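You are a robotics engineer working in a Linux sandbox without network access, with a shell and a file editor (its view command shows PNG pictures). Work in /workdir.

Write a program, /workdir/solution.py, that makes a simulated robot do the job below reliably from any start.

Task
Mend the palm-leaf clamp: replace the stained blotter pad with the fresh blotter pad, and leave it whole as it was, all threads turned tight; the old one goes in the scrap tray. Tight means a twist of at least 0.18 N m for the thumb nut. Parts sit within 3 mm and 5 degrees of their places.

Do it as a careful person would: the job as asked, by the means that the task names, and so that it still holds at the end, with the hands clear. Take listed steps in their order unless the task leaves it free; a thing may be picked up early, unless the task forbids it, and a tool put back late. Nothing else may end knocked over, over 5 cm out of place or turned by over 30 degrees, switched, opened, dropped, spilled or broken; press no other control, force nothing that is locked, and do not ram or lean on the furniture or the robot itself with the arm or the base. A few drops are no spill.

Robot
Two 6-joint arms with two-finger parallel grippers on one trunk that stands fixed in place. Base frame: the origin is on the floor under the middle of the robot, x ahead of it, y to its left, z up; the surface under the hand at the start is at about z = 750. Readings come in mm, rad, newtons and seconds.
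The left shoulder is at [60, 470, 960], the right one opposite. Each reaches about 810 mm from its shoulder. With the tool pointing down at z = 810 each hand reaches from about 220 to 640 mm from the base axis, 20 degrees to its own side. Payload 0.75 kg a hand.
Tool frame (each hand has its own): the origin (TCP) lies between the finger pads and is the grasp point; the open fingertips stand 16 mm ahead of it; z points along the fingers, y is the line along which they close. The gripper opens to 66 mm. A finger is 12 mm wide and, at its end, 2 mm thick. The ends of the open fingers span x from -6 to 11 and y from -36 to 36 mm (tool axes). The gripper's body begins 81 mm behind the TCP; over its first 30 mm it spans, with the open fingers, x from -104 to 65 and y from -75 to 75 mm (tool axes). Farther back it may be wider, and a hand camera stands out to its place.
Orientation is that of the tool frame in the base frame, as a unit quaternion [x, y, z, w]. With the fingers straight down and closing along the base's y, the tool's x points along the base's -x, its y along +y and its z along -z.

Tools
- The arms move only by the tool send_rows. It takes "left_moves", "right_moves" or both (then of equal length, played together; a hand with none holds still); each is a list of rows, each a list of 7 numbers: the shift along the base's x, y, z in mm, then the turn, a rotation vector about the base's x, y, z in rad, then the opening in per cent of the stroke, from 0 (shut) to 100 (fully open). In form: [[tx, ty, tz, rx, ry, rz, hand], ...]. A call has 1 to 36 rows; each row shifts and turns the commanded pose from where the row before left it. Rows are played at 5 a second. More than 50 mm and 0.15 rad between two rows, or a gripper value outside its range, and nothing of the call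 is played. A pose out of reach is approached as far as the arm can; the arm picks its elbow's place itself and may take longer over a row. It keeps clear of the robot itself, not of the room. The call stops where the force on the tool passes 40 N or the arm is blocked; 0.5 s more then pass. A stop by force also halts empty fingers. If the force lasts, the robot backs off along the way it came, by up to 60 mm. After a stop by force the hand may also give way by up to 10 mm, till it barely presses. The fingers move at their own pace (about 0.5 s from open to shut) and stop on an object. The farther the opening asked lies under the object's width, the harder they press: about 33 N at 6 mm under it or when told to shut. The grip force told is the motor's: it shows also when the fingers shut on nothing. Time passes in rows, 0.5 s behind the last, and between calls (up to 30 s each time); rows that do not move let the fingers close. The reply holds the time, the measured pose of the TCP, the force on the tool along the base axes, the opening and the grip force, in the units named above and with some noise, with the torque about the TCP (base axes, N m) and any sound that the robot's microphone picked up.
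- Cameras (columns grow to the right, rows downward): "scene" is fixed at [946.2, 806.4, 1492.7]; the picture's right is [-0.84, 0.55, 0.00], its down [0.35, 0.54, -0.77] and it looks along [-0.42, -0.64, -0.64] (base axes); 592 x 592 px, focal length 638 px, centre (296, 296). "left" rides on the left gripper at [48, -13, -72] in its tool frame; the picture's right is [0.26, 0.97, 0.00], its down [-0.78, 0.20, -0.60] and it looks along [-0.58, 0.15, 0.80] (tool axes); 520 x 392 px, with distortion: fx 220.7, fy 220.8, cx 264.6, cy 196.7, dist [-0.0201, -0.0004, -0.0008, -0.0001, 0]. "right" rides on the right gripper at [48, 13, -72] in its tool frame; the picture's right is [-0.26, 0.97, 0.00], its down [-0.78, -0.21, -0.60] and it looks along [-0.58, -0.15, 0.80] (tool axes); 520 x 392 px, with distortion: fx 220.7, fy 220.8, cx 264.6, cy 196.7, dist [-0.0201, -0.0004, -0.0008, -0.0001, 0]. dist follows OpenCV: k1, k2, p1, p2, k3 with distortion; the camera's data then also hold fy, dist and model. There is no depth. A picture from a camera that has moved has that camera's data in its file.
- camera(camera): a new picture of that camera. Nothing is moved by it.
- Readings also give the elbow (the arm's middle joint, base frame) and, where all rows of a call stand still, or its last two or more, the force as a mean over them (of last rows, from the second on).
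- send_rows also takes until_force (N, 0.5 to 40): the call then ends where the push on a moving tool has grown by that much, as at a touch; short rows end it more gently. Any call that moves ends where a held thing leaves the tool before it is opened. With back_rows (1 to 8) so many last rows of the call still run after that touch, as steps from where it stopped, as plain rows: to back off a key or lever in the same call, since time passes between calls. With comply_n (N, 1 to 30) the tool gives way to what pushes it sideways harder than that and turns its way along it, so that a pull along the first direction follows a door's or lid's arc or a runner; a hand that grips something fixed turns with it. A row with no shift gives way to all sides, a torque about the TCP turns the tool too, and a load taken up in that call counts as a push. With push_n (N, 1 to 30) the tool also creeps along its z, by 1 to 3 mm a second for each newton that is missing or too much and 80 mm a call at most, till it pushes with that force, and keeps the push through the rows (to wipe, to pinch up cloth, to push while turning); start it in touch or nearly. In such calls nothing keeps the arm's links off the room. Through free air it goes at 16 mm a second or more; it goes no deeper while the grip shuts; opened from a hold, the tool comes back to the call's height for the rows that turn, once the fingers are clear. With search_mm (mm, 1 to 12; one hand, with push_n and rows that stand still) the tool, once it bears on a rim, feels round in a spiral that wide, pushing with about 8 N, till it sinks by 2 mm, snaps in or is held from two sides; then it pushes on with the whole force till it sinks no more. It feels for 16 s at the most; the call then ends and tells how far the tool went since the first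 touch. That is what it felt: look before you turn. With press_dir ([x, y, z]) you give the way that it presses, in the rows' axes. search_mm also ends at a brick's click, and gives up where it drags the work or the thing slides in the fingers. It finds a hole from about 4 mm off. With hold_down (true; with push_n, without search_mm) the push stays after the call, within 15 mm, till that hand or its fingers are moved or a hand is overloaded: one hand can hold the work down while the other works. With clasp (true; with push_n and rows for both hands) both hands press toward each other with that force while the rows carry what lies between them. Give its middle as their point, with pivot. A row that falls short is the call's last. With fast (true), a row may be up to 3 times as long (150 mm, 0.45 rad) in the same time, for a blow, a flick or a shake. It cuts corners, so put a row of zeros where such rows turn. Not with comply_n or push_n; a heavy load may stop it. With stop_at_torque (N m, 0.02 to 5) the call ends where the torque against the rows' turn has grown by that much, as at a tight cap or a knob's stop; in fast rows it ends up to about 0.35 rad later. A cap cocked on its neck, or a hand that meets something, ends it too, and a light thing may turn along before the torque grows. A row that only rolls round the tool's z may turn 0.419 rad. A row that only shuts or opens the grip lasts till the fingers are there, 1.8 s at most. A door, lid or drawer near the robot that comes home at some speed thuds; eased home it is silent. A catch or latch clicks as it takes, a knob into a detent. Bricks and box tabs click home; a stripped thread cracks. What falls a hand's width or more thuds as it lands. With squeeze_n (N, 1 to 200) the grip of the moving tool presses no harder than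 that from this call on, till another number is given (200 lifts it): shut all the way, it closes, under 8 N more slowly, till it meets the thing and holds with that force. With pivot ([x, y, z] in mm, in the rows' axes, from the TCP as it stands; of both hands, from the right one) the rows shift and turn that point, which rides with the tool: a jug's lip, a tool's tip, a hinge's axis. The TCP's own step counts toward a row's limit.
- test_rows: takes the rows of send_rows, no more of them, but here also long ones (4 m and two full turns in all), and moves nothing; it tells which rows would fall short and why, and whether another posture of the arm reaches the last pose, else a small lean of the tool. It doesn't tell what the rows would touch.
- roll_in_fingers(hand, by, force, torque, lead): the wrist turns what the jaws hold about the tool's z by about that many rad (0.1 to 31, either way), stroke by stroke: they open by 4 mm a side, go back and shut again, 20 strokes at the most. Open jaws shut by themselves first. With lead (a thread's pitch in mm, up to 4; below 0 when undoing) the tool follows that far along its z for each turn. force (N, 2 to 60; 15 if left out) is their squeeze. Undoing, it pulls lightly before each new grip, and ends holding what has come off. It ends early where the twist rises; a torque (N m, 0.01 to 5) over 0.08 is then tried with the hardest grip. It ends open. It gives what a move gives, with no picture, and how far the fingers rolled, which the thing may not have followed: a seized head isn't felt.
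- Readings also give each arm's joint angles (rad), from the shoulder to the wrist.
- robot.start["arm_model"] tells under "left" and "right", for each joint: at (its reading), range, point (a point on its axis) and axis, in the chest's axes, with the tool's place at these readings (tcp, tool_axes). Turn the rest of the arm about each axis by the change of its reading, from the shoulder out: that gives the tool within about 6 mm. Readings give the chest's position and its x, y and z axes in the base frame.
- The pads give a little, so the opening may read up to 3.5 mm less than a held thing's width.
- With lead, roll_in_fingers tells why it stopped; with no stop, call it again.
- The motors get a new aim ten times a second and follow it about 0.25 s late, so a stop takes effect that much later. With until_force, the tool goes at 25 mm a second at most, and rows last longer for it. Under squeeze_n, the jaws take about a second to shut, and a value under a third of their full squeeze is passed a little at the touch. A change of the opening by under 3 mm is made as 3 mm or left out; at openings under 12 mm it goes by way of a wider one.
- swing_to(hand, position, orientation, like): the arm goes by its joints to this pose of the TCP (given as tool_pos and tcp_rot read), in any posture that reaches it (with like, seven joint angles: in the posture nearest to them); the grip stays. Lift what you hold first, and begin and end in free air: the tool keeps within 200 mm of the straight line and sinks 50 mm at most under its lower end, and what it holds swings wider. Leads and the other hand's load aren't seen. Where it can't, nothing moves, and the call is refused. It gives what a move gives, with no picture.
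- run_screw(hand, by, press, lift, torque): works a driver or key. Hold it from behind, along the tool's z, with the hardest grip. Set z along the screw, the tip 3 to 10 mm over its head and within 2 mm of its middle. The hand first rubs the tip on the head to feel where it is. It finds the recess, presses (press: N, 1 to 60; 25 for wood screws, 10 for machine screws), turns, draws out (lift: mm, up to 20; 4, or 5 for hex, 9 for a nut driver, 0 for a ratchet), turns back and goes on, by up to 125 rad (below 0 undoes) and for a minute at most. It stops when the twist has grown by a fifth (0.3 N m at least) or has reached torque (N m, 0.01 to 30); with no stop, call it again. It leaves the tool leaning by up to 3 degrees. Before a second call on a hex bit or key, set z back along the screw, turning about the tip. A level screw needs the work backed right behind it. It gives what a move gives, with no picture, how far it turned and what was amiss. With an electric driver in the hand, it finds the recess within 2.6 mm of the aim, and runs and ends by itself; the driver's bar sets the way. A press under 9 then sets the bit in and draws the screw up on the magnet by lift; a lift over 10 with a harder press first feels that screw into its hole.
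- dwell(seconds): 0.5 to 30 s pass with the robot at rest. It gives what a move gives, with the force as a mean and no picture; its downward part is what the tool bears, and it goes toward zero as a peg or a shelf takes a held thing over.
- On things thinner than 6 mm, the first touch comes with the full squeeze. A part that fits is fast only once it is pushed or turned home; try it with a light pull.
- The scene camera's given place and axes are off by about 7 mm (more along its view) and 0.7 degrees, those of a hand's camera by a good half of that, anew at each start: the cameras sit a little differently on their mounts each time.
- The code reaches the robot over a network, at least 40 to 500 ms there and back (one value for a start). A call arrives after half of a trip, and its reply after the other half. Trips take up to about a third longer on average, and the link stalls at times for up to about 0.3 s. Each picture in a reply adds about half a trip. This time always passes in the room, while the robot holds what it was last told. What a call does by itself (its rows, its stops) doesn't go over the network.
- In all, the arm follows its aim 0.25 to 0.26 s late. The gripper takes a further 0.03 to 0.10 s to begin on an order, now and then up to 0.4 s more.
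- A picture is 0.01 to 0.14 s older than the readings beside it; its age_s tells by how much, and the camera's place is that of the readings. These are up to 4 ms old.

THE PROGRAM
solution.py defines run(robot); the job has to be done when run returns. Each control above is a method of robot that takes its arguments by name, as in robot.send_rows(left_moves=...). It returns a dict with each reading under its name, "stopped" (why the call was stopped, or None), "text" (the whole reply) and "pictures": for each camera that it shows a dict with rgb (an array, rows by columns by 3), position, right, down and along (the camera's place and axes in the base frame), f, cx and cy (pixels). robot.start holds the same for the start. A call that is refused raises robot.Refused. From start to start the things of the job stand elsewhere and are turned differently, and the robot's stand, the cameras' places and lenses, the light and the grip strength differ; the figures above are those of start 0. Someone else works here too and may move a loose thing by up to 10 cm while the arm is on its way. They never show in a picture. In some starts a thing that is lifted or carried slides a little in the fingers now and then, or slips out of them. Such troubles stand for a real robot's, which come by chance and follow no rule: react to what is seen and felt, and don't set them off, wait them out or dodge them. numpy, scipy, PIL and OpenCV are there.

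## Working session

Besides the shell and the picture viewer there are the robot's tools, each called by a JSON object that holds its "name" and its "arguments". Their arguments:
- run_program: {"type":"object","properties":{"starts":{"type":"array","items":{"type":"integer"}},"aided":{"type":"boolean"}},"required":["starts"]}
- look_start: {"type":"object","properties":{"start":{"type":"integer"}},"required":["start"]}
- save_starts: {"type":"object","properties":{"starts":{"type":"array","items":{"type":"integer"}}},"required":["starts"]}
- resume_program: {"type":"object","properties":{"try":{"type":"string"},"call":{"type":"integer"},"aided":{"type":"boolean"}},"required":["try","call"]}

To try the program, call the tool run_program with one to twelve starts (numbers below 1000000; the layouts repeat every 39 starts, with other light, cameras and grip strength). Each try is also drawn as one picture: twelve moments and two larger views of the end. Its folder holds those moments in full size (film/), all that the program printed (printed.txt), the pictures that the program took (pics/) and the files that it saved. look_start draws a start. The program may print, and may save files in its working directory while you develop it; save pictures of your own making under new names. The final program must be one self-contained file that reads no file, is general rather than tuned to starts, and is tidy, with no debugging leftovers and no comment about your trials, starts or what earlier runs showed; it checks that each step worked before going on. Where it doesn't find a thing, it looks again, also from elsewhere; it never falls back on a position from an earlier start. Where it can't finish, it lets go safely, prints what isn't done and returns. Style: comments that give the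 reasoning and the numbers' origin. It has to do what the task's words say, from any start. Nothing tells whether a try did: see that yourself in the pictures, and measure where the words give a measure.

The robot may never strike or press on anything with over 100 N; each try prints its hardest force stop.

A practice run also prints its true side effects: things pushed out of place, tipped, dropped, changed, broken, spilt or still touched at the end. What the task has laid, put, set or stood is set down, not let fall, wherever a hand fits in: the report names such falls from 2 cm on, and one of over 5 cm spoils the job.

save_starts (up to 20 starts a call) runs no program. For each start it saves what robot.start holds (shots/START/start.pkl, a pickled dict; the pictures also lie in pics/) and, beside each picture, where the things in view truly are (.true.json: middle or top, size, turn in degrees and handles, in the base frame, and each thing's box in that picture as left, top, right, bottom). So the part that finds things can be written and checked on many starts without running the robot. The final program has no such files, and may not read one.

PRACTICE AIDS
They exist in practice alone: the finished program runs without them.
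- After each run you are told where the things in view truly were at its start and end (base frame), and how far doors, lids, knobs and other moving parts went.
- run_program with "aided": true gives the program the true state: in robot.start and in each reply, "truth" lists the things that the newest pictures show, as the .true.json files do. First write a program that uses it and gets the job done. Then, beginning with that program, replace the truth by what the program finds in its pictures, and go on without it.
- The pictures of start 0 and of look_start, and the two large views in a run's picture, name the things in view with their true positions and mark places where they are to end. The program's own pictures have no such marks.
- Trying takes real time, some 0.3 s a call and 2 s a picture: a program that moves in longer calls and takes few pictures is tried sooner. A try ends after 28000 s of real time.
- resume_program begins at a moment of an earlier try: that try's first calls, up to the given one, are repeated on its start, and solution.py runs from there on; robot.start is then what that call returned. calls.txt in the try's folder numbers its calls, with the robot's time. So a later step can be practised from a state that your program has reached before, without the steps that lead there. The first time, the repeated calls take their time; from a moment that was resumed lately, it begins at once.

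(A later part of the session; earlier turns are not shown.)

```bash
cd /workdir && ls && wc -l dev/p*.py && cat dev/p4_job.py
```

```text
bak
bak10
bak11
bak9
dev
pics
runs
shots
solution.py
start0
v
   127 dev/p1_geo.py
   547 dev/p2_vis.py
   424 dev/p3_arm.py
   845 dev/p4_job.py
    13 dev/pics.py
     9 dev/plot.py
    17 dev/pp.py
    12 dev/pull.py
  1994 total

# ---------------------------------------------------------------- the job

# Where a hand looks round from (x, y toward its own side, lean); high enough to pass over the leaflet.
LOOKOUTS = [(330, 130, 0.26), (230, 60, 0.0), (230, 280, 0.0), (420, 200, 0.26), (340, 300, 0.26), (330, 20, 0.26)]
LOOKOUT_HEIGHT = TABLE + 290
# The table in front of the robot, as a grid on which free room is sought.
GRID_X, GRID_Y = np.arange(205, 600, 5.0), np.arange(-450, 455, 5.0)
LANE = np.array([35, 133])      # half of the room that is kept for a plate
# A post's chamfer catches what is within 1.8 mm, and its shoulder, 9 mm further down, lets pass what is
# within 1 mm.  After three straight tries, aims 1.1 mm to each side are tried.
AIMS = [(0, 0)] * 3 + [(1.1 * np.cos(a), 1.1 * np.sin(a)) for a in 2 * np.pi / 3 * np.array([0, 1, 2, 0.5, 1.5, 2.5])]
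# Ways to take a plate, best first: how far short of its middle, the greatest lean and the greatest reach.
# From 20 mm the camera sees both holes; nearer the end the hand reaches farther, or gets past a neighbour.
GRASPS = [(20, 0, 588), (20, 0.3, 580), (40, 0.5, 580), (-15, 0.3, 580), (60, 0.6, 585), (-50, 0.3, 580), (85, 0.7, 592)]
# Ways to take a loose nut, best first: the heading, as a multiple of the arm's own, and the lean.
NUT_GRASPS = sorted(((share, lean) for share in np.arange(-1, 3, 0.5) for lean in (0, 0.25, -0.25, 0.45, -0.5, 0.7)),
                    key=lambda way: abs(way[0] - 0.8) + 4 * abs(way[1]))
# Ways to press on a plate, likewise; the share of the heading counts from straight across the plate.
PRESSES = [(0, 0.0), (0, 0.25), (0, -0.25), (0, 0.45), (0, -0.45), (2, 0.0), (2, 0.25)]
LEANS = (-0.55, 0.8)    # beyond these the hand's back or its camera would come within 20 mm of the table
TIGHT = 0.25            # N m: the 0.18 asked for and twice the noise of 0.03; the fingers slip at about 0.35
TIGHT_ENOUGH = 0.21     # N m, where they slip sooner
SEAT_STIFFNESS = 0.28   # N m for each rad that a seated nut is turned on
WRIST_FRICTION = 0.08   # N m, till it has been measured
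TRIES = 10              # of each step


class Job:
    def __init__(self, robot):
        self.robot = robot
        self.mishaps = (Mishap, robot.Refused, ValueError)      # the last from a fit without a solution
        self.stained = Plate("stained pad", "green", 50, 10)
        self.fresh = Plate("fresh pad", "white", 50, 10)
        below = [Plate("bottom pad", "white", 50, 10), Plate("dark bundle", "wood", 50, 13)]
        above = [Plate("pale bundle", "yellow", 50, 13), Plate("top pad", "white", 50, 10),
                 Plate("board", "red", 54, 16)]
        self.nuts = [Nut("left nut", POST_AT), Nut("right nut", -POST_AT)]
        for a, b in (self.nuts, (self.fresh, above[1])):
            a.twin, b.twin = b, a
        self.clamp = Clamp(below + [self.stained] + above, list(self.nuts))
        self.tray = Tray("scrap tray", "blue", *TRAY)
        self.placed = [self.clamp, self.tray, self.fresh]       # all that is neither held nor on the clamp
        self.arms = [Arm(robot, name, self.placed) for name in ("left", "right")]
        self.pile = []                  # the plates that lie on each other, from the table up
        self.lost = None                # a thing that isn't where it was
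        self.blocked = None             # the grid, with 1 where the table isn't bare
        self.leaflet = None             # the same, with 1 only where the tall leaflet stands
        self.lanes = []                 # where plates will be passed on, and where they will be piled
        self.shunned = []               # places where something went wrong with a load
        self.active = self.arms[0]      # the arm that is out over the table
        self.worker = None              # the arm that handles the plates at the clamp
        self.steps = [("find the clamp, the tray and the fresh pad", self.survey)]
        self.steps += [(f"take the {nut.name} off", self.take_nut_off, nut) for nut in self.nuts]
        self.steps += [(f"take the {plate.name} off", self.pile_up, plate) for plate in above[::-1]]
        self.steps += [("put the stained pad into the scrap tray", self.scrap, self.stained)]
        self.steps += [(f"put the {plate.name} on", self.put_plate_on, plate) for plate in [self.fresh] + above]
        self.steps += [(f"screw the {nut.name} tight", self.put_nut_on, nut) for nut in self.nuts]
        self.steps += [("look the clamp over", self.finish)]

    # ---- getting about

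    def nearest(self, point):
        """The arm whose shoulder is nearer; the left if it is a near thing."""
        return self.arms[0] if point[1] > -12 else self.arms[1]

    def owner(self, nut):
        return self.nearest(self.clamp.at(nut.post, 0, 0)[:3, 3])

    def other(self, arm):
        return self.arms[arm is self.arms[0]]

    def park(self, arm):
        self.travel(arm, hand_pose((230, 330 * arm.side, TABLE + 240), arm.heading / 2))

    def clearance(self, arm, T):
        """The height of the TCP at which hand and load, placed as in T, pass 15 mm over all that is known."""
        points, hand = apply(T, [(x, y, TIP + 4) for x in (-50, 50) for y in (-55, 55)]), apply(T, HAND)
        points[:, 2] = T[2, 3] - TIP - 4
        if arm.held:
            points = np.vstack([points, apply(T @ arm.hold, arm.held.corners())])
        low, high = points.min(0) - 15, points.max(0) + 15
        lift = TABLE + NUT_HEIGHT - low[2]
        for thing in self.placed:
            if thing.pose is not None:
                box = apply(thing.pose, thing.corners())
                if np.all(box.min(0)[:2] < high[:2]) and np.all(box.max(0)[:2] > low[:2]):
                    lift = max(lift, box[:, 2].max() - low[2])
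                over = np.all((hand > box.min(0) - 15)[:, :2] & (hand < box.max(0) + 15)[:, :2], 1)     # where it leans
                lift = np.max(box[:, 2].max() + 15 - hand[over, 2], initial=lift)
        return T[2, 3] + lift

    def travel(self, arm, T):
        """Go round by the corner nearest to the robot and farthest from the leaflet, which stands
        to the clamp's left.  A load is carried low, so that it wouldn't fall far.  Only one arm
        is out at a time; the other waits high up on its own side."""
        if self.active is not arm:
            self.park(self.active)
        self.active = arm
        A = arm.tool()
        route = np.array([A[:2, 3], np.minimum(A[:2, 3], T[:2, 3]), T[:2, 3]])
        marks = np.r_[0, np.cumsum(np.linalg.norm(np.diff(route, axis=0), axis=1) + 1e-6)]
        # For a wide turn of the hand, the shorter way round may lie outside the wrist's range.
        headings = [arm.outward(P[:3, 3]) + arm.roll(P) for P in (A, T)]
        halfway = between(A, T, 0.5) if np.ptp(headings) < 2.5 else hand_pose(A[:3, 3], np.mean(headings))
        poses = []
        for share in np.linspace(0, 1, int(marks[-1] / 25) + 3):
            poses.append(between(A, halfway, 2 * share) if share < 0.5 else between(halfway, T, 2 * share - 1))
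            poses[-1][:2, 3] = [np.interp(share * marks[-1], marks, route[:, k]) for k in (0, 1)]
        needed = [self.clearance(arm, P) for P in poses]
        for k, P in enumerate(poses):
            P[2, 3] = max(needed[max(k - 2, 0):k + 3]) if arm.held else max(*needed, A[2, 3], T[2, 3])
        poses[0][2, 3] = max(poses[0][2, 3], A[2, 3])
        if arm.adrift:
            arm.move(raised(poses[0], 10))
            arm.swing(raised(poses[0], 10))
        arm.move(*poses, T)

    @staticmethod
    def lookout(arm, x, y, lean):
        return hand_pose((x, y * arm.side, LOOKOUT_HEIGHT), 0.0, lean)

    # ---- finding things

    def look_for(self, arm, thing, radius, turn=np.pi / 2, around=None):
        """Look far and wide, but for a nut not at the leaflet, which has pictures of nuts."""
        view = arm.view()
        if isinstance(thing, Nut) and self.leaflet.any():
            rows, columns = np.nonzero(self.leaflet)
            view.cover(apply(inverse(arm.camera(view)), np.c_[GRID_X[columns], GRID_Y[rows], np.full(len(rows), TABLE)]))
        return arm.locate(thing, radius, turn, view=view, around=around)

    def search(self, thing, arms):
        """Look for the thing from one place after the other, beginning near where it was.  What has
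        fallen is hard to tell from the lookouts, so the table is first combed from lower down."""
        def in_view(T):
            return T[:2, 3] + (50, 0) + 300 * T[:2, 2]

        low = [(self.nearest((x, y)), hand_pose((x, y, TABLE + 200), 0.0), 130)
               for x in (STAND[0] + 70, STAND[0] + 180) for y in range(-300, 301, 100) if thing.askew]
        rounds = [[(arm, T, radius) for arm, T, radius in low if self.has_room(arm, T, thing, 15)]]
        rounds += [[(arm, self.lookout(arm, *spot), 250) for spot in LOOKOUTS] for arm in arms]
        for stations in rounds:
            if thing.pose is not None:
                stations.sort(key=lambda station: np.linalg.norm(in_view(station[1]) - thing.pose[:2, 3]))
            for arm, T, radius in stations:
                self.travel(arm, T)
                if self.look_for(arm, thing, radius, around=in_view(T)):
                    return
        raise Failure(f"the {thing.name} can't be found")

    def calibrate(self, arm):
        """Three views of the clamp from different sides tell the errors of all the arm's joints.
        A view that doesn't bear out the earlier ones throws doubt on those."""
        agreeing = 0
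        for back, aside, height, heading in [(60, 30, 210, 0.0), (70, 70, 170, 0.7), (0, 60, 165, 1.0)] * 3:
            point = self.clamp.pose[:3, 3] + (-back, min(aside, 30) if arm.side > 0 else -aside - 30, height)
            self.travel(arm, hand_pose(point, heading * arm.heading))
            agreeing = agreeing + 1 if arm.locate(self.clamp, 60, 0.2, still=agreeing > 0) else 0
            if agreeing >= 3 and heading == 1:
                return
            if not agreeing:
                arm.error, arm.doubt = arm.unseen()
        raise Mishap("the views of the clamp don't agree")

    def survey(self):
        for arm in self.arms:
            views = [arm.view(arm.robot.start["pictures"][arm.name])]
            for share in (0.6, 0.3, 0.0):       # each turn gives the fingers another background
                arm.swing(hand_pose((260, 250 * arm.side, LOOKOUT_HEIGHT), share * arm.heading, 0.1))
                views.append(arm.view())
            arm.mount = find_mount(views, arm.given_mount)
        self.search(self.clamp, self.arms)
        self.worker = self.nearest(self.clamp.pose[:3, 3])
        self.calibrate(self.worker)
        measured, helper, views = self.clamp.pose, self.other(self.worker), []
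        for arm, spots in ((self.worker, (0, 1, 2)), (helper, (5, 1, 0))):
            for spot in spots:
                self.travel(arm, self.lookout(arm, *LOOKOUTS[spot]))
                views.append((arm, arm.view()))
                if arm is helper:
                    arm.locate(self.clamp, 80, 0.25, still=True, view=views[-1][1])
        self.clamp.pose = measured
        self.clamp.place_parts()
        for thing in (self.tray, self.fresh):
            self.search(thing, self.arms[::-1])
        bare = np.max([view.from_above("wood", arm.camera(view), GRID_X, GRID_Y, TABLE) for arm, view in views], 0)
        self.blocked = cv2.morphologyEx((bare <= 0).astype("f4"), cv2.MORPH_OPEN, np.ones((2, 2)))     # knots and glints
        # The leaflet is what lies beyond the bare strip in front, past the clamp's left end.
        beyond = (GRID_Y[:, None] > self.clamp.pose[1, 3] + BED[0] / 2 + 15) & (np.cumsum(self.blocked == 0, 1) > 6)
        self.leaflet = cv2.morphologyEx(self.blocked * beyond, cv2.MORPH_OPEN, np.ones((7, 7)))
        self.lanes = [self.passing_spot(self.stained, self.arms)[:2, 3]]
        self.lanes.append(self.pile_spot(self.stained)[:2, 3])

    def free_spot(self, thing, wish, arms, reserved=()):
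        """Room for the thing and the fingers: nearest to the wish, in easy reach of these arms, and where
        the gripper's body (75 mm) clears the robot's stand and a nut on the clamp (14 mm).  What is
        better avoided, such as the reserved boxes, has a price in mm of way."""
        x, y = np.meshgrid(GRID_X, GRID_Y)
        plate, half = isinstance(thing, Plate), np.array([thing.width, thing.length]) / 2
        cost = np.hypot(x - wish[0], y - wish[1])
        # The hand's side passes over 10 mm of the leaflet's sloping front; at a nut it may lean toward it.
        for grid, size, price in ((self.blocked, half + (20, 12), 3e4), (self.leaflet, half + 10, 1e6),
                                  (self.leaflet, (65, 105 if plate else 150), 4e3)):
            cost += price * cv2.blur(grid, tuple(2 * (np.array(size) // 5).astype(int) + 1), borderType=cv2.BORDER_REPLICATE)
        boxes = list(reserved) + [(point, (20, 20), 500) for point in self.shunned]
        for other in self.placed:
            if other not in (thing, self.clamp):
                box, nut = apply(other.pose, other.corners())[:, :2], isinstance(other, Nut)
                if nut:
                    box = other.middle()[:2] + np.outer((-1, 1), (NUT_RADIUS, NUT_RADIUS))
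                boxes += [(box, (2, 2), np.inf), (box, (6 if nut and plate else 22, 5 if nut else 16), 1500)]
        for box, margin, price in boxes:
            low, high = np.atleast_2d(box).min(0) - half - margin, np.atleast_2d(box).max(0) + half + margin
            cost[(x > low[0]) & (x < high[0]) & (y > low[1]) & (y < high[1])] += price
        cost[(x > self.clamp.pose[0, 3] - 102) | (x < STAND[0] + 85)] = np.inf
        # The hands in their usual grasp, and the one that holds a plate as it does.
        P = flat(0, 0, TABLE, np.pi / 2)
        hands = [(arm, hand_pose((0, plate * GRASPS[0][0] * arm.side, TABLE), arm.heading), 0) for arm in arms]
        hands += [(arm, self.placing(arm, P), 6) for arm in arms if plate and arm.held]
        for arm, T, slack in hands:
            wrist = T[:3, 3] - WRIST * T[:3, 2] - arm.shoulder
            reach = np.hypot(np.hypot(x + wrist[0], y + wrist[1]), wrist[2])
            cost[(reach > EASY_REACH + slack) | (reach < LEAST_REACH - 1 - slack)] = np.inf
        best = np.unravel_index(cost.argmin(), cost.shape)
        return pose(p=(x[best], y[best], 0)) @ P if cost[best] < 6000 else None

    @staticmethod
    def reserve(lanes):
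        """For each lane the plate's own room, and that of the fingers at its middle."""
        return [(lane, margin, price) for lane in lanes for margin, price in ((LANE, 3000), ((51, 45), 150))]

    def passing_spot(self, plate, arms):
        """As far toward the helper's side as the worker reaches."""
< truncated lines 257-541 >
... None:
            raise Failure(f"the {nut.name} is out of reach")
        return outward - np.pi / 4, outward + np.pi / 4, np.arccos(-T[2, 2])

    def turn(self, arm, T, P, angle):
        """Turn the hand from the pose T about the axis of a nut at P."""
        count = int(abs(angle) / (0.4 if upright(T) else 0.13)) + 1
        arm.sweep([turned(T, P[:3, 3], a) for a in np.linspace(0, angle, count + 1)])

    def grip_nut(self, arm, nut, heading, lean):
        """With the open fingers beside the nut: a grip off its axis would drag the clamp about."""
        for _ in range(7):
            self.see(arm, nut)
            G = nut.grasp(heading, lean)
            aside, above = arm.miss(G)
            if aside < 1.3 and abs(above) < 2.8:
                return arm.grip(nut)
            if aside > 9:
                break
            arm.come_down(G)
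        raise Mishap(f"the fingers don't come to rest beside the {nut.name}")

    def approach_nut(self, arm, nut, heading, lean):
        def hover():
            if nut in self.placed and not self.has_room(arm, nut.grasp(heading, lean), nut, -2):
                raise Mishap(f"the {nut.name} has moved to where the hand has no room")
            return raised(nut.grasp(heading, lean), 6)

        self.close_in(arm, nut, hover, 1.5)
        arm.come_down(hover(), 6)
        self.grip_nut(arm, nut, heading, lean)

    def stroke(self, arm, nut, start, end, lean):
        """Turn the gripped nut from one heading to the other."""
        self.turn(arm, nut.grasp(start, lean), nut.pose, end - start)
        if not arm.grips(nut):
            raise Mishap(f"the fingers have slid off the {nut.name}")
        nut.turns += (end - start) / (2 * np.pi)
        nut.rest = self.clamp.nut_height(nut)

    def new_grip(self, arm, nut, start, end, lean):
        """Open, turn back from the end of a stroke to its start, and grip again."""
        arm.fingers(nut.width + 22)
        self.turn(arm, nut.grasp(end, lean), nut.pose, start - end)
        self.grip_nut(arm, nut, start, lean)

    def comes_off(self, arm, limit=HELD_FAST):
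        """Pull ever harder, by some 3 N a step: the soft arm rises only if no thread holds the nut.
        From about 13 N on, the clamp would shift on the table."""
        before = arm.tool()
        for lead in np.arange(1.0, 18):
            arm.move(raised(before, lead), touch=True)
            if arm.miss(before)[1] > 3.5:
                return True
            if arm.push() < -limit:
                break
        arm.move(before, touch=True)
        arm.relax()
        return False

    def unscrew(self, arm, nut):
        """Turns beyond the thread's end do no harm, but a pull on a fast nut drags the clamp."""
        low, high, lean = self.turning(arm, nut)
        self.clamp.place_parts()
        self.approach_nut(arm, nut, low, lean)
        due = max(THREAD_TURNS, nut.turns) + 0.49
        for _ in range(int((THREAD_TURNS + 4) * 2 * np.pi / (high - low))):
            self.stroke(arm, nut, low, high, lean)
            if nut.turns > due:
                before = arm.tool()
                if self.comes_off(arm, HELD_FAST + 2 * (nut.turns - THREAD_TURNS)):     # the arm may be a stiff one
                    nut.pose = arm.tool() @ inverse(before) @ nut.pose
                    return self.lift(arm, nut)
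                due = nut.turns + 0.99
            self.new_grip(arm, nut, low, high, lean)
        raise Mishap(f"the {nut.name} doesn't come off")

    def take_nut(self, arm, nut, lean=None):
        """Take a loose nut, with this lean if one is given, from whichever side has room.  One that has
        toppled is taken across its axis, with the lean from which the hand can tip it up farthest."""
        ways = [(share * arm.heading, slant if lean is None else lean) for share, slant in NUT_GRASPS]
        axis = nut.pose[:3, 2]
        if axis[2] < 0.95:
            toward = np.arctan2(axis[1], axis[0]) if axis[2] > -0.95 else arm.heading
            half_turns = np.round((arm.heading - toward) / np.pi)
            tip = np.arccos(axis[2]) * (-1) ** half_turns
            best = np.clip(np.mean(LEANS) - tip / 2, *LEANS)
            slants = sorted(np.r_[best, -0.3, 0.0, 0.25, 0.45], key=lambda slant: abs(slant - best))
            ways = [(toward + np.pi * half_turns, slant) for slant in slants] + ways
        for way in ways:
            if self.has_room(arm, nut.grasp(*way), nut, 1):
                self.approach_nut(arm, nut, *way)
                return self.lift(arm, nut)
        self.lost = nut         # so it is looked at anew, and moved to a better place
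        raise Mishap(f"the hand can't get at the {nut.name}")

    def stand_up(self, nut):
        """Bring a fallen nut upright onto a free spot.  Tipped to within 39 degrees, it drops onto its
        collar; from upside down that takes two goes, by way of its rim."""
        for _ in range(6):
            arm, stood = self.nearest(nut.pose[:3, 3]), nut.pose[2, 2] > 0.95
            self.take_nut(arm, nut)
            self.put_aside(arm)
            if arm.locate(nut, 30) and stood and nut.pose[2, 2] > 0.95:
                nut.askew, nut.rest, nut.pose = False, TABLE, flat(*nut.pose[:2, 3], TABLE, 0.0)
                return
        raise Mishap(f"the {nut.name} doesn't stand up")

    def start_thread(self, arm, nut):
        """Take the nut to its post, press it on lightly and turn it, till a pull shows that the thread has it."""
        low, high, lean = self.turning(arm, nut)

        def over_post():
            return nut.grasp(high, lean, self.clamp.at(nut.post, 0, POST_TOP + 5))

        error = self.sight_posts(arm, over_post)
        self.take_nut(arm, nut, lean)
        arm.error = error
        for offset in AIMS:
            self.travel(arm, raised(over_post(), 15))
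            if not arm.check_hold():
                raise Mishap(f"the {nut.name} isn't made out in the fingers")
            P = self.clamp.at(nut.post + offset[0], offset[1], POST_TOP + 5)
            T = pose(p=(P - over_post() @ arm.hold)[:3, 3]) @ over_post()
            arm.aim(T, 0.9)
            arm.come_down(T, 8.5, touch=True)
            self.turn(arm, raised(T, -8.5), P, low - high)
            if not self.comes_off(arm):
                break
        else:
            raise Mishap(f"the {nut.name} doesn't take its thread")
        arm.held = None
        nut.turns = THREAD_TURNS - (high - low) / (2 * np.pi)
        self.clamp.nuts.append(nut)
        self.clamp.place_parts()
        self.new_grip(arm, nut, high, low, lean)

    def tighten(self, arm, nut):
        """Run the gripped nut down by quarter turns.  What the wrist reads while it runs freely is
        friction; what it reads beyond that is the twist, which is brought up in ever shorter steps
        till two readings agree, or till it grows no more because the fingers slip."""
        low, high, lean = self.turning(arm, nut)
        readings, most = [], 0.0
        for _ in range(int((THREAD_TURNS + 3) * 2 * np.pi / (high - low))):
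            heading, twists = high, [0.0, 0.0]
            while heading > low + 1e-3:
                step = (TIGHT - most) / SEAT_STIFFNESS * (2 if nut.turns > 0.7 else 1)
                step = min(np.clip(step, 0.15, np.pi / 2), heading - low)
                self.stroke(arm, nut, heading, heading - step, lean)
                heading -= step
                readings.append(arm.torque())
                twists.append(readings[-1] - (np.median(readings[:12]) if len(readings) > 8 else WRIST_FRICTION))
                most = max(*twists[-2:], 0.7 * most)
                if min(twists[-2:]) > TIGHT or TIGHT_ENOUGH < twists[-3] > twists[-1] - 0.015:
                    return
            self.new_grip(arm, nut, high, low, lean)
        raise Mishap(f"the {nut.name} doesn't get tight")

    # ---- the steps; each begins with empty hands and goes on from wherever a mishap has left things

    def take_nut_off(self, nut):
        if nut in self.clamp.nuts:
            self.unscrew(self.owner(nut), nut)
            self.put_aside(self.owner(nut))
        elif nut.askew:
            self.stand_up(nut)

    def pile_up(self, plate):
        self.bring_near(self.worker, plate)
        self.take_plate(self.worker, plate)
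        self.put_on_pile(self.worker)

    def in_tray(self, plate):
        corners = apply(inverse(self.tray.pose) @ plate.pose, plate.corners())
        return np.all(np.abs(corners) < (TRAY[0] / 2, TRAY[1] / 2, TRAY[2]))

    def scrap(self, plate):
        if not self.in_tray(plate):
            arm = self.nearest(self.tray.pose[:3, 3])
            self.bring_near(arm, plate)
            self.take_plate(arm, plate)
            self.set_down(arm, pose(p=(0, 0, TRAY_FLOOR)), self.tray)
        if not self.in_tray(plate):
            raise Mishap(f"the {plate.name} doesn't lie in the tray")

    def put_plate_on(self, plate):
        arm = self.worker
        if plate not in self.clamp.plates:
            self.bring_near(arm, plate)
            error = self.sight_posts(arm, lambda: self.plate_grasp(arm, plate, self.clamp.at(0, 0, POST_TOP + 5)))
            self.take_plate(arm, plate)
            arm.error = error
            self.put_on_posts(arm, plate)

    def put_nut_on(self, nut):
        arm = self.owner(nut)
        if nut.askew or nut.turns >= THREAD_TURNS:      # it may have fallen, even onto its post
            self.take_nut_off(nut)
        if nut in self.clamp.nuts:
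            self.approach_nut(arm, nut, *self.turning(arm, nut)[1:])
        else:
            self.start_thread(arm, nut)
        self.tighten(arm, nut)
        arm.release(nut)
        nut.turns = 0.0
        self.see(arm, nut)
        if nut.pose[2, 3] > self.clamp.nut_height(nut) + 2.5:
            nut.turns = (nut.pose[2, 3] - self.clamp.nut_height(nut)) / PITCH
            self.take_nut_off(nut)
            raise Mishap(f"the {nut.name} jammed before it was down")
        arm.withdraw()

    def finish(self):
        self.travel(self.worker, hand_pose(self.clamp.pose[:3, 3] + (-60, 30 * self.worker.side, 210), 0.0))
        self.see(self.worker, self.clamp)
        self.park(self.worker)

    # ---- mishaps

    def look_round(self, things):
        """Look for the things round where they were: from where the hand is, and then from two sides
        of the first one.  Gives those that aren't seen."""
        arm, (x, y) = self.active, things[0].pose[:2, 3]
        x = np.clip(x - 60, STAND[0] + 70, self.clamp.pose[0, 3] - 110)
        for station in (None, (70 * arm.side, arm.heading), (0, 0.0)):
            if things and station:
                self.travel(arm, hand_pose((x, y + station[0], TABLE + 200), station[1]))
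            things = [thing for thing in things if not self.look_for(arm, thing, 130, np.pi / 2 if thing.askew else 0.3)]
        return things

    def on_post(self, thing, P, within=7):
        P = inverse(self.clamp.pose) @ P
        return (isinstance(thing, Nut) and P[2, 2] > 0.97 and abs(P[2, 3] - POST_TOP + 3) < within
                and np.hypot(P[0, 3] - thing.post, P[1, 3]) < within)

    def find_again(self, thing):
        """A part that has fallen onto its posts is left there.  Elsewhere it may have pushed others about;
        one that it hides is looked for when its turn comes."""
        if isinstance(thing, (Plate, Nut)):
            self.strike_off(thing)
            thing.askew = True
        self.lost = thing
        if self.look_round([thing]):
            arm = self.nearest(thing.pose[:3, 3])
            self.search(thing, [arm, self.other(arm)])
        if self.on_post(thing, thing.pose, 25):     # only a close look tells
            arm = self.owner(thing)
            self.travel(arm, raised(thing.grasp(*self.turning(arm, thing)[1:]), 40))
            self.see(arm, thing)
        self.lost = None
        P = inverse(self.clamp.pose) @ thing.pose
        if self.on_post(thing, thing.pose):
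            thing.askew = False
            self.clamp.nuts.append(thing)
        elif isinstance(thing, Plate) and P[2, 2] > 0.999 and np.all(np.abs(P[:3, 3] - self.clamp.top() * UP) < (9, 9, 5)):
            thing.askew = False
            self.clamp.plates.append(thing)
        elif thing.askew:
            others = [other for other in self.nuts + self.pile[-1:] if other in self.placed
                      and np.all(np.abs(other.middle() - thing.middle())[:2] < (120, (thing.length + other.length) / 2 + 60))]
            self.placed.append(thing)
            for other in others and self.look_round(others):
                if isinstance(other, Nut):
                    other.askew = True
                    self.look_round([other])
        self.clamp.place_parts()

    def empty_hands(self):
        arm = self.active
        arm.fingers(arm.opening)        # gives the fingers time to shut on nothing
        if arm.held and arm.grips(arm.held) and not self.on_post(arm.held, arm.held_pose()):     # the thread may have it
            self.shunned.append(arm.held_pose()[:2, 3])
            arm.rise(30, 5.0, touch=True)
            self.put_aside(arm)
        else:
            if arm.held:
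                arm.held.pose, self.lost, arm.held = arm.held_pose(), arm.held, None
            arm.fingers(STROKE)
            arm.rise(60)

    def recover(self):
        """Get back to empty hands, with every thing's place known."""
        lost = self.lost
        if lost and self.active.held:       # the mark that a load was bound for
            self.lost = None
        self.empty_hands()
        for thing in {self.lost, lost} - {None}:
            self.find_again(thing)

    def give_up(self):
        """Put down what is held, on a free spot or else where the hand stands, and take the hand away."""
        arm = self.active
        for way_out in (self.empty_hands, lambda: arm.held and self.lower(arm), lambda: self.park(arm)):
            try:
                way_out()
            except (Failure, *self.mishaps) as trouble:
                print(f"On the way out: {trouble}.")

    @staticmethod
    def lower(arm):
        while arm.held_pose()[2, 3] > TABLE + 3 and arm.push() < BLOCKED:
            arm.rise(-8, touch=True)
        arm.release(arm.held)
        arm.withdraw()

    def attempt(self, step, *things):
        for count in range(TRIES):
            try:
                if count:
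                    self.recover()
                return step(*things)
            except self.mishaps as mishap:
                print(f"Trying again: {mishap}.")
        raise Failure(f"{TRIES} tries weren't enough")

    def work(self):
        try:
            while self.steps:
                self.attempt(*self.steps[0][1:])
                self.steps.pop(0)
        except Failure as failure:
            print(f"Giving up: {failure}.  Not done: " + "; ".join(step[0] for step in self.steps) + ".")
            self.give_up()


def run(robot):
    Job(robot).work()
```

```bash
cd /workdir && sed -n 253,545p dev/p4_job.py
```

```text
        """Where the hand has room to lean fully either way."""
        for aside in (0, 30, -30, 60, -60, 100, 150):
            for back in (140, 170, 115, 200):
                spot = self.free_spot(nut, self.clamp.pose[:2, 3] + (-back, aside * arm.side), [arm])
                if spot is not None and all(self.has_room(arm, nut.grasp(arm.heading, lean, spot), nut, 10) for lean in LEANS):
                    return spot
        return None

    def has_room(self, arm, G, thing, spare=0):
        """Whether the open hand can get to G, and there is clear of all but the thing, with so much to
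        spare at its sides.  The last 4 mm of the fingers may come close to what the thing lies on."""
        points = apply(G, HAND + spare * np.sign(HAND) * (1, 1, 0))[HAND[:, 2] < TIP - 4]
        rows = np.searchsorted(GRID_Y[:-1], points[:, 1] - 10)
        columns = np.searchsorted(GRID_X[:-1], points[:, 0] - 0.35 * (points[:, 2] - TABLE))
        return (points[:, 2].min() > TABLE - 2 and not np.all(points[:, ::2] < STAND, 1).any()
                and not self.leaflet[rows, columns].any() and not any(other.meets(points).any() for other in arm.others(thing))
                and arm.reaches(G))

    def see(self, arm, thing):
        """Look at a thing from where the hand stands; someone may have moved it by 100 mm."""
        if not (arm.locate(thing) or self.look_for(arm, thing, 130)):
            self.lost = thing
            raise Mishap(f"the {thing.name} isn't where it was")

    def close_in(self, arm, thing, hover, within):
        """Bring the hand to hover(), which depends on the thing's pose, looking again at each stage."""
        for attempt in range(7):
            near = attempt > 0 and arm.miss(hover())[0] < 15 and apart(arm.tool(), hover())[1] < 0.2
            if near:
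                arm.aim(hover(), within)
            else:
                self.travel(arm, raised(hover(), 45))
            self.see(arm, thing)
            aside, above = arm.miss(hover())
            if near and aside < 2 * within and abs(above) < 2.5:
                return
        raise Mishap(f"the hand doesn't come to rest over the {thing.name}")

    # ---- carrying

    def strike_off(self, thing):
        for group in (self.clamp.plates, self.clamp.nuts, self.placed, self.pile):
            if thing in group:
                group.remove(thing)

    def lift(self, arm, thing):
        self.strike_off(thing)
        arm.held, arm.hold = thing, inverse(arm.tool()) @ thing.pose
        arm.hold[1, 3] = 0.0        # the fingers centre it
        arm.rise(max(15, self.clearance(arm, arm.tool()) - arm.tool()[2, 3]), 5.0, touch=True)
        if arm.push() < -HELD_FAST - 5:
            arm.held, self.lost = None, thing
            raise Mishap(f"the {thing.name} is held fast")
        arm.check_hold()

    def placing(self, arm, P):
        """The hand's pose that puts what it holds at P; a plate, which way round suits the arm."""
        turns = (0, np.pi) if isinstance(arm.held, Plate) else (0,)
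        return max([P @ flat(0, 0, 0, turn) @ inverse(arm.hold) for turn in turns], key=lambda T: arm.side * T[1, 0])

    def set_down(self, arm, P, mark=None):
        """Lay the held thing at P, or at P in the frame of a mark that is looked at on the way."""
        thing, gap = arm.held, mark.height + 3 if mark else 12.0
        if P is None:
            raise Failure(f"there is no room on the table for the {thing.name}")

        def place():
            return P if mark is None else mark.pose @ P

        def hover():
            return raised(self.placing(arm, place()), gap)

        if mark:    # from straight above the load would hide it
            self.travel(arm, pose(p=(-100, 0, 15)) @ hover())
            self.see(arm, mark)
        self.travel(arm, raised(hover(), 15))
        arm.check_hold()
        arm.aim(hover(), 2.0)
        if mark:
            self.see(arm, mark)
        arm.come_down(hover(), gap + 1.5, touch=True)
        thing.rest, thing.pose = place()[2, 3], arm.held_pose()
        if thing.pose[2, 3] > thing.rest + 8:       # the thinnest thing that may be under it has 10 mm
            raise Mishap(f"the {thing.name} doesn't get down")
        arm.release(thing)
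        thing.askew &= isinstance(thing, Nut)       # a nut may topple, and has yet to be seen upright
        if not thing.askew:
            thing.pose = flat(*thing.pose[:2, 3], thing.rest, yaw_of(thing.pose))
        self.placed.append(thing)
        arm.withdraw()
        self.shunned.append(thing.pose[:2, 3])
        self.see(arm, thing)
        self.shunned.pop()

    def put_on_pile(self, arm):
        plate, top = arm.held, self.pile[-1] if self.pile else None
        self.set_down(arm, raised(top.pose, top.height) if top else self.pile_spot(plate))
        self.pile.append(plate)

    def put_aside(self, arm):
        """Lay the held thing on a free spot; a nut as nearly upright as the hand can lean."""
        thing = arm.held
        if isinstance(thing, Plate):
            spot = self.passing_spot(thing, [arm])
            return self.put_on_pile(arm) if spot is None and arm is self.worker else self.set_down(arm, spot)
        lean = np.clip(np.arctan2(-arm.hold[0, 2], -arm.hold[2, 2]), *LEANS)
        spot = None if arm.held_pose()[2, 2] > 0.95 and -0.3 < lean < 0.62 else self.tipping_spot(arm, thing)
        P = self.nut_spot(arm, thing) if spot is None else spot
        if P is not None:
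            tipped = hand_pose(np.zeros(3), arm.heading, lean) @ arm.hold
            P = pose(p=P[:3, 3] - (*apply(tipped, 8 * UP)[:2], thing.foot(tipped))) @ tipped
        self.set_down(arm, P)

    # ---- plates

    def plate_grasp(self, arm, plate, P, ways=GRASPS, spare=0):
        """Where the hand takes the plate if it lies at P, or None if there is no way to.  The fingertips
        stay well over what the plate lies on; leaning, their corner dips by 7 mm x sine."""
        heading = yaw_of(P) + np.pi * np.round((0.85 * arm.heading - yaw_of(P)) / np.pi)
        for offset, most, reach in ways:
            point = P[:3, 3] - offset * np.array([np.cos(heading), np.sin(heading), 0])
            G = arm.leaning(point + 0.4 * plate.height * UP, heading, TIP, most, reach)
            if G is not None and P[2, 2] > 0.7:
                G = P @ inverse(flat(*P[:3, 3], yaw_of(P))) @ raised(G, 7 * np.hypot(*G[:2, 2]))
                if P[2, 3] > TABLE + POST_TOP or plate in self.clamp.plates or self.has_room(arm, G, plate, spare):
                    return G
        return None

    def pull_clear(self, arm, plate, lead):
        """Where the fingers can't get round a plate, they press on it and pull it sideways, by as much as
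        they need and the soft arm's lead.  The hand stands across the plate and leans to where there is room."""
        heading = (yaw_of(plate.pose) % np.pi) - np.pi / 2
        across = np.array([np.cos(heading), np.sin(heading), 0])

        def hover(turn, lean):
            sine, cosine = np.abs(plate.pose[2, 1:3]) + 1e-6
            point = plate.middle() + (min(plate.width / sine, plate.height / cosine) / 2 + 8) * UP
            return hand_pose(point, heading + turn * arm.heading, lean, TIP)

        def frees(way):
            P = flat(*(plate.middle() + way * across)[:2], TABLE, yaw_of(plate.pose))
            return self.plate_grasp(arm, plate, P, spare=3) is not None

        press = next((way for spare in (20, 10, 0) for way in PRESSES if self.has_room(arm, hover(*way), plate, spare)), None)
        if press is None:
            self.lost = plate
            raise Mishap(f"the hand can't get at the {plate.name}")
        self.travel(arm, raised(hover(*press), 45))
        arm.locate(plate)       # from here the fingers may hide too much of it, and the last sight will do
        arm.come_down(hover(*press))
        toward_lane = 30 * np.sign(self.clamp.pose[0, 3] - 140 - plate.pose[0, 3])
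        way = next(filter(frees, sorted(range(-65, 70, 10), key=abs)), toward_lane)
        arm.wipe((way + np.sign(way) * lead) * across)
        arm.rise(60, touch=True)
        self.find_again(plate)

    def take_plate(self, arm, plate):
        gap = 0.6 * plate.height + 4.5      # hovering so, the fingertips are 4.5 mm over the plate
        ways = list(GRASPS)

        def grasp():
            """A way that has once failed isn't gone back to, or the hand might waver between two."""
            self.clamp.place_parts()
            while ways and self.plate_grasp(arm, plate, plate.pose, ways[:1], -1) is None:
                ways.pop(0)
            if not ways:
                raise Mishap(f"the {arm.name} hand can't get round the {plate.name}")
            return self.plate_grasp(arm, plate, plate.pose, ways, -1)

        for lead in (20, 20, 30, 30):
            if plate in self.placed and self.plate_grasp(arm, plate, plate.pose, spare=1) is None:
                self.pull_clear(arm, plate, lead)
        self.close_in(arm, self.clamp if plate in self.clamp.plates else plate, lambda: raised(grasp(), gap), 1.0)
        # Too deep, the fingers would take the plate below as well; they may still sink as they shut.
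        margin = 0.4 * plate.height - 2
        for _ in range(5):
            arm.come_down(raised(grasp(), gap), gap)
            aside, above = arm.miss(grasp())
            if aside < 2.5 and abs(above) < margin:
                arm.grip(plate)
                if arm.miss(grasp())[1] > -margin - 0.3:
                    return self.lift(arm, plate)
                arm.fingers(STROKE)
        raise Mishap(f"the fingers don't come to rest beside the {plate.name}")

    def bring_near(self, arm, plate):
        """Lay the plate where this arm can take it in the best way, if it doesn't lie so.  Before that, one
        that has fallen is laid flat, and nuts that it has pushed into the lanes are put back."""
        if plate.askew:
            helper = self.nearest(plate.middle())
            self.take_plate(helper, plate)
            self.put_aside(helper)
        for nut in self.nuts:
            if nut in self.placed and np.any(np.all(np.abs(nut.middle()[:2] - self.lanes) < LANE + 8, 1)):
                self.stand_up(nut)
        if self.plate_grasp(arm, plate, plate.pose, GRASPS[:1]) is None:
            helper = self.nearest(plate.middle())
            self.take_plate(helper, plate)
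            self.set_down(helper, self.passing_spot(plate, [arm, helper]))

    def sight_posts(self, arm, hover):
        """What the hand holds hides the posts, so they are sighted beforehand, from the very pose in
        which it will be put on.  Gives the arm's joint errors as they are there."""
        last = None
        for attempt in range(6):
            if attempt == 0 or arm.miss(hover())[0] > 15:
                self.travel(arm, raised(hover(), 30))
            else:
                arm.move(raised(hover(), 8), hover(), step=8.0)
            view = arm.view()
            if not arm.locate(self.clamp, view=view):
                self.see(arm, self.clamp)
                continue
            self.clamp.pose = on_posts(view, arm.camera(view), self.clamp)
            read = arm.forward(view.joints) @ inverse(arm.forward(view.joints + arm.error)) @ self.clamp.pose
            posts = apply(read, [(x, 0, POST_TOP) for x in self.clamp.bare_posts()])
            if last is not None and np.abs(posts - last)[:, :2].max() < 1.0:
                return arm.error.copy()
            last = posts
        raise Mishap("the posts aren't seen clearly")

    def holes_height(self, arm):
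        """Look at the held plate: how high its underside is at the higher of its holes, over the table."""
        arm.check_hold()
        return apply(inverse(self.clamp.pose) @ arm.held_pose(), [(-POST_AT, 0, 0), (POST_AT, 0, 0)])[:, 2].max()

    def put_on_posts(self, arm, plate):
        """Come down from just over the posts; the plate's height then tells whether they have gone in.
        A post that rubs tips the plate in the fingers till it wedges, so it is levelled stage by stage."""
        def target(height, offset=(0, 0)):
            return self.placing(arm, self.clamp.at(*offset, height))

        seat = self.clamp.top()
        self.travel(arm, target(POST_TOP + 15))
        for offset in AIMS:
            if not arm.check_hold():
                raise Mishap(f"the {plate.name} isn't made out in the fingers")
            arm.aim(target(POST_TOP + 5, offset), 0.8)
            arm.come_down(target(POST_TOP + 5, offset), 11.0, touch=True)
            before, height = POST_TOP - 0.5, self.holes_height(arm)
            while seat + 2.5 < height < before - 2:
                arm.move(target(max(height - 13, seat - 2), offset), step=4.0, touch=True)
                before, height = height, self.holes_height(arm)
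            if height < seat + 4:
                break
            arm.rise(POST_TOP + 18 - height, 5.0, touch=True)
        else:
            raise Mishap(f"the {plate.name} doesn't go onto the posts")
        arm.release(plate)
        self.clamp.plates.append(plate)
        self.clamp.place_parts()
        arm.withdraw()
        if not arm.locate(self.clamp):
            self.lost = plate
            raise Mishap(f"the {plate.name} isn't seen in its place")

    # ---- nuts

    def turning(self, arm, nut):
        """The two headings between which the hand turns the nut, lower one first, and its lean.
        Upright it rolls by half turns.  At a far post it leans outward, which holds for a quarter turn."""
        point = self.clamp.at(nut.post, 0, POST_TOP + NUT_HEIGHT)[:3, 3]
        if arm.leaning(point, arm.heading, NUT_DEPTH, 0.0) is not None:
            return arm.heading - np.pi / 2, arm.heading + np.pi / 2, 0.0
        outward = arm.outward(point)
        T = arm.leaning(point, outward + np.pi / 4, NUT_DEPTH, 0.6, EASY_REACH + 4)
        if T is None:
            raise Failure(f"the {nut.name} is out of reach")
        return outward - np.pi / 4, outward + np.pi / 4, np.arccos(-T[2, 2])

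    def turn(self, arm, T, P, angle):
        """Turn the hand from the pose T about the axis of a nut at P."""
        count = int(abs(angle) / (0.4 if upright(T) else 0.13)) + 1
        arm.sweep([turned(T, P[:3, 3], a) for a in np.linspace(0, angle, count + 1)])

    def grip_nut(self, arm, nut, heading, lean):
        """With the open fingers beside the nut: a grip off its axis would drag the clamp about."""
        for _ in range(7):
            self.see(arm, nut)
            G = nut.grasp(heading, lean)
            aside, above = arm.miss(G)
            if aside < 1.3 and abs(above) < 2.8:
                return arm.grip(nut)
            if aside > 9:
                break
            arm.come_down(G)
        raise Mishap(f"the fingers don't come to rest beside the {nut.name}")

    def approach_nut(self, arm, nut, heading, lean):
        def hover():
            if nut in self.placed and not self.has_room(arm, nut.grasp(heading, lean), nut, -2):
                raise Mishap(f"the {nut.name} has moved to where the hand has no room")
            return raised(nut.grasp(heading, lean), 6)
```

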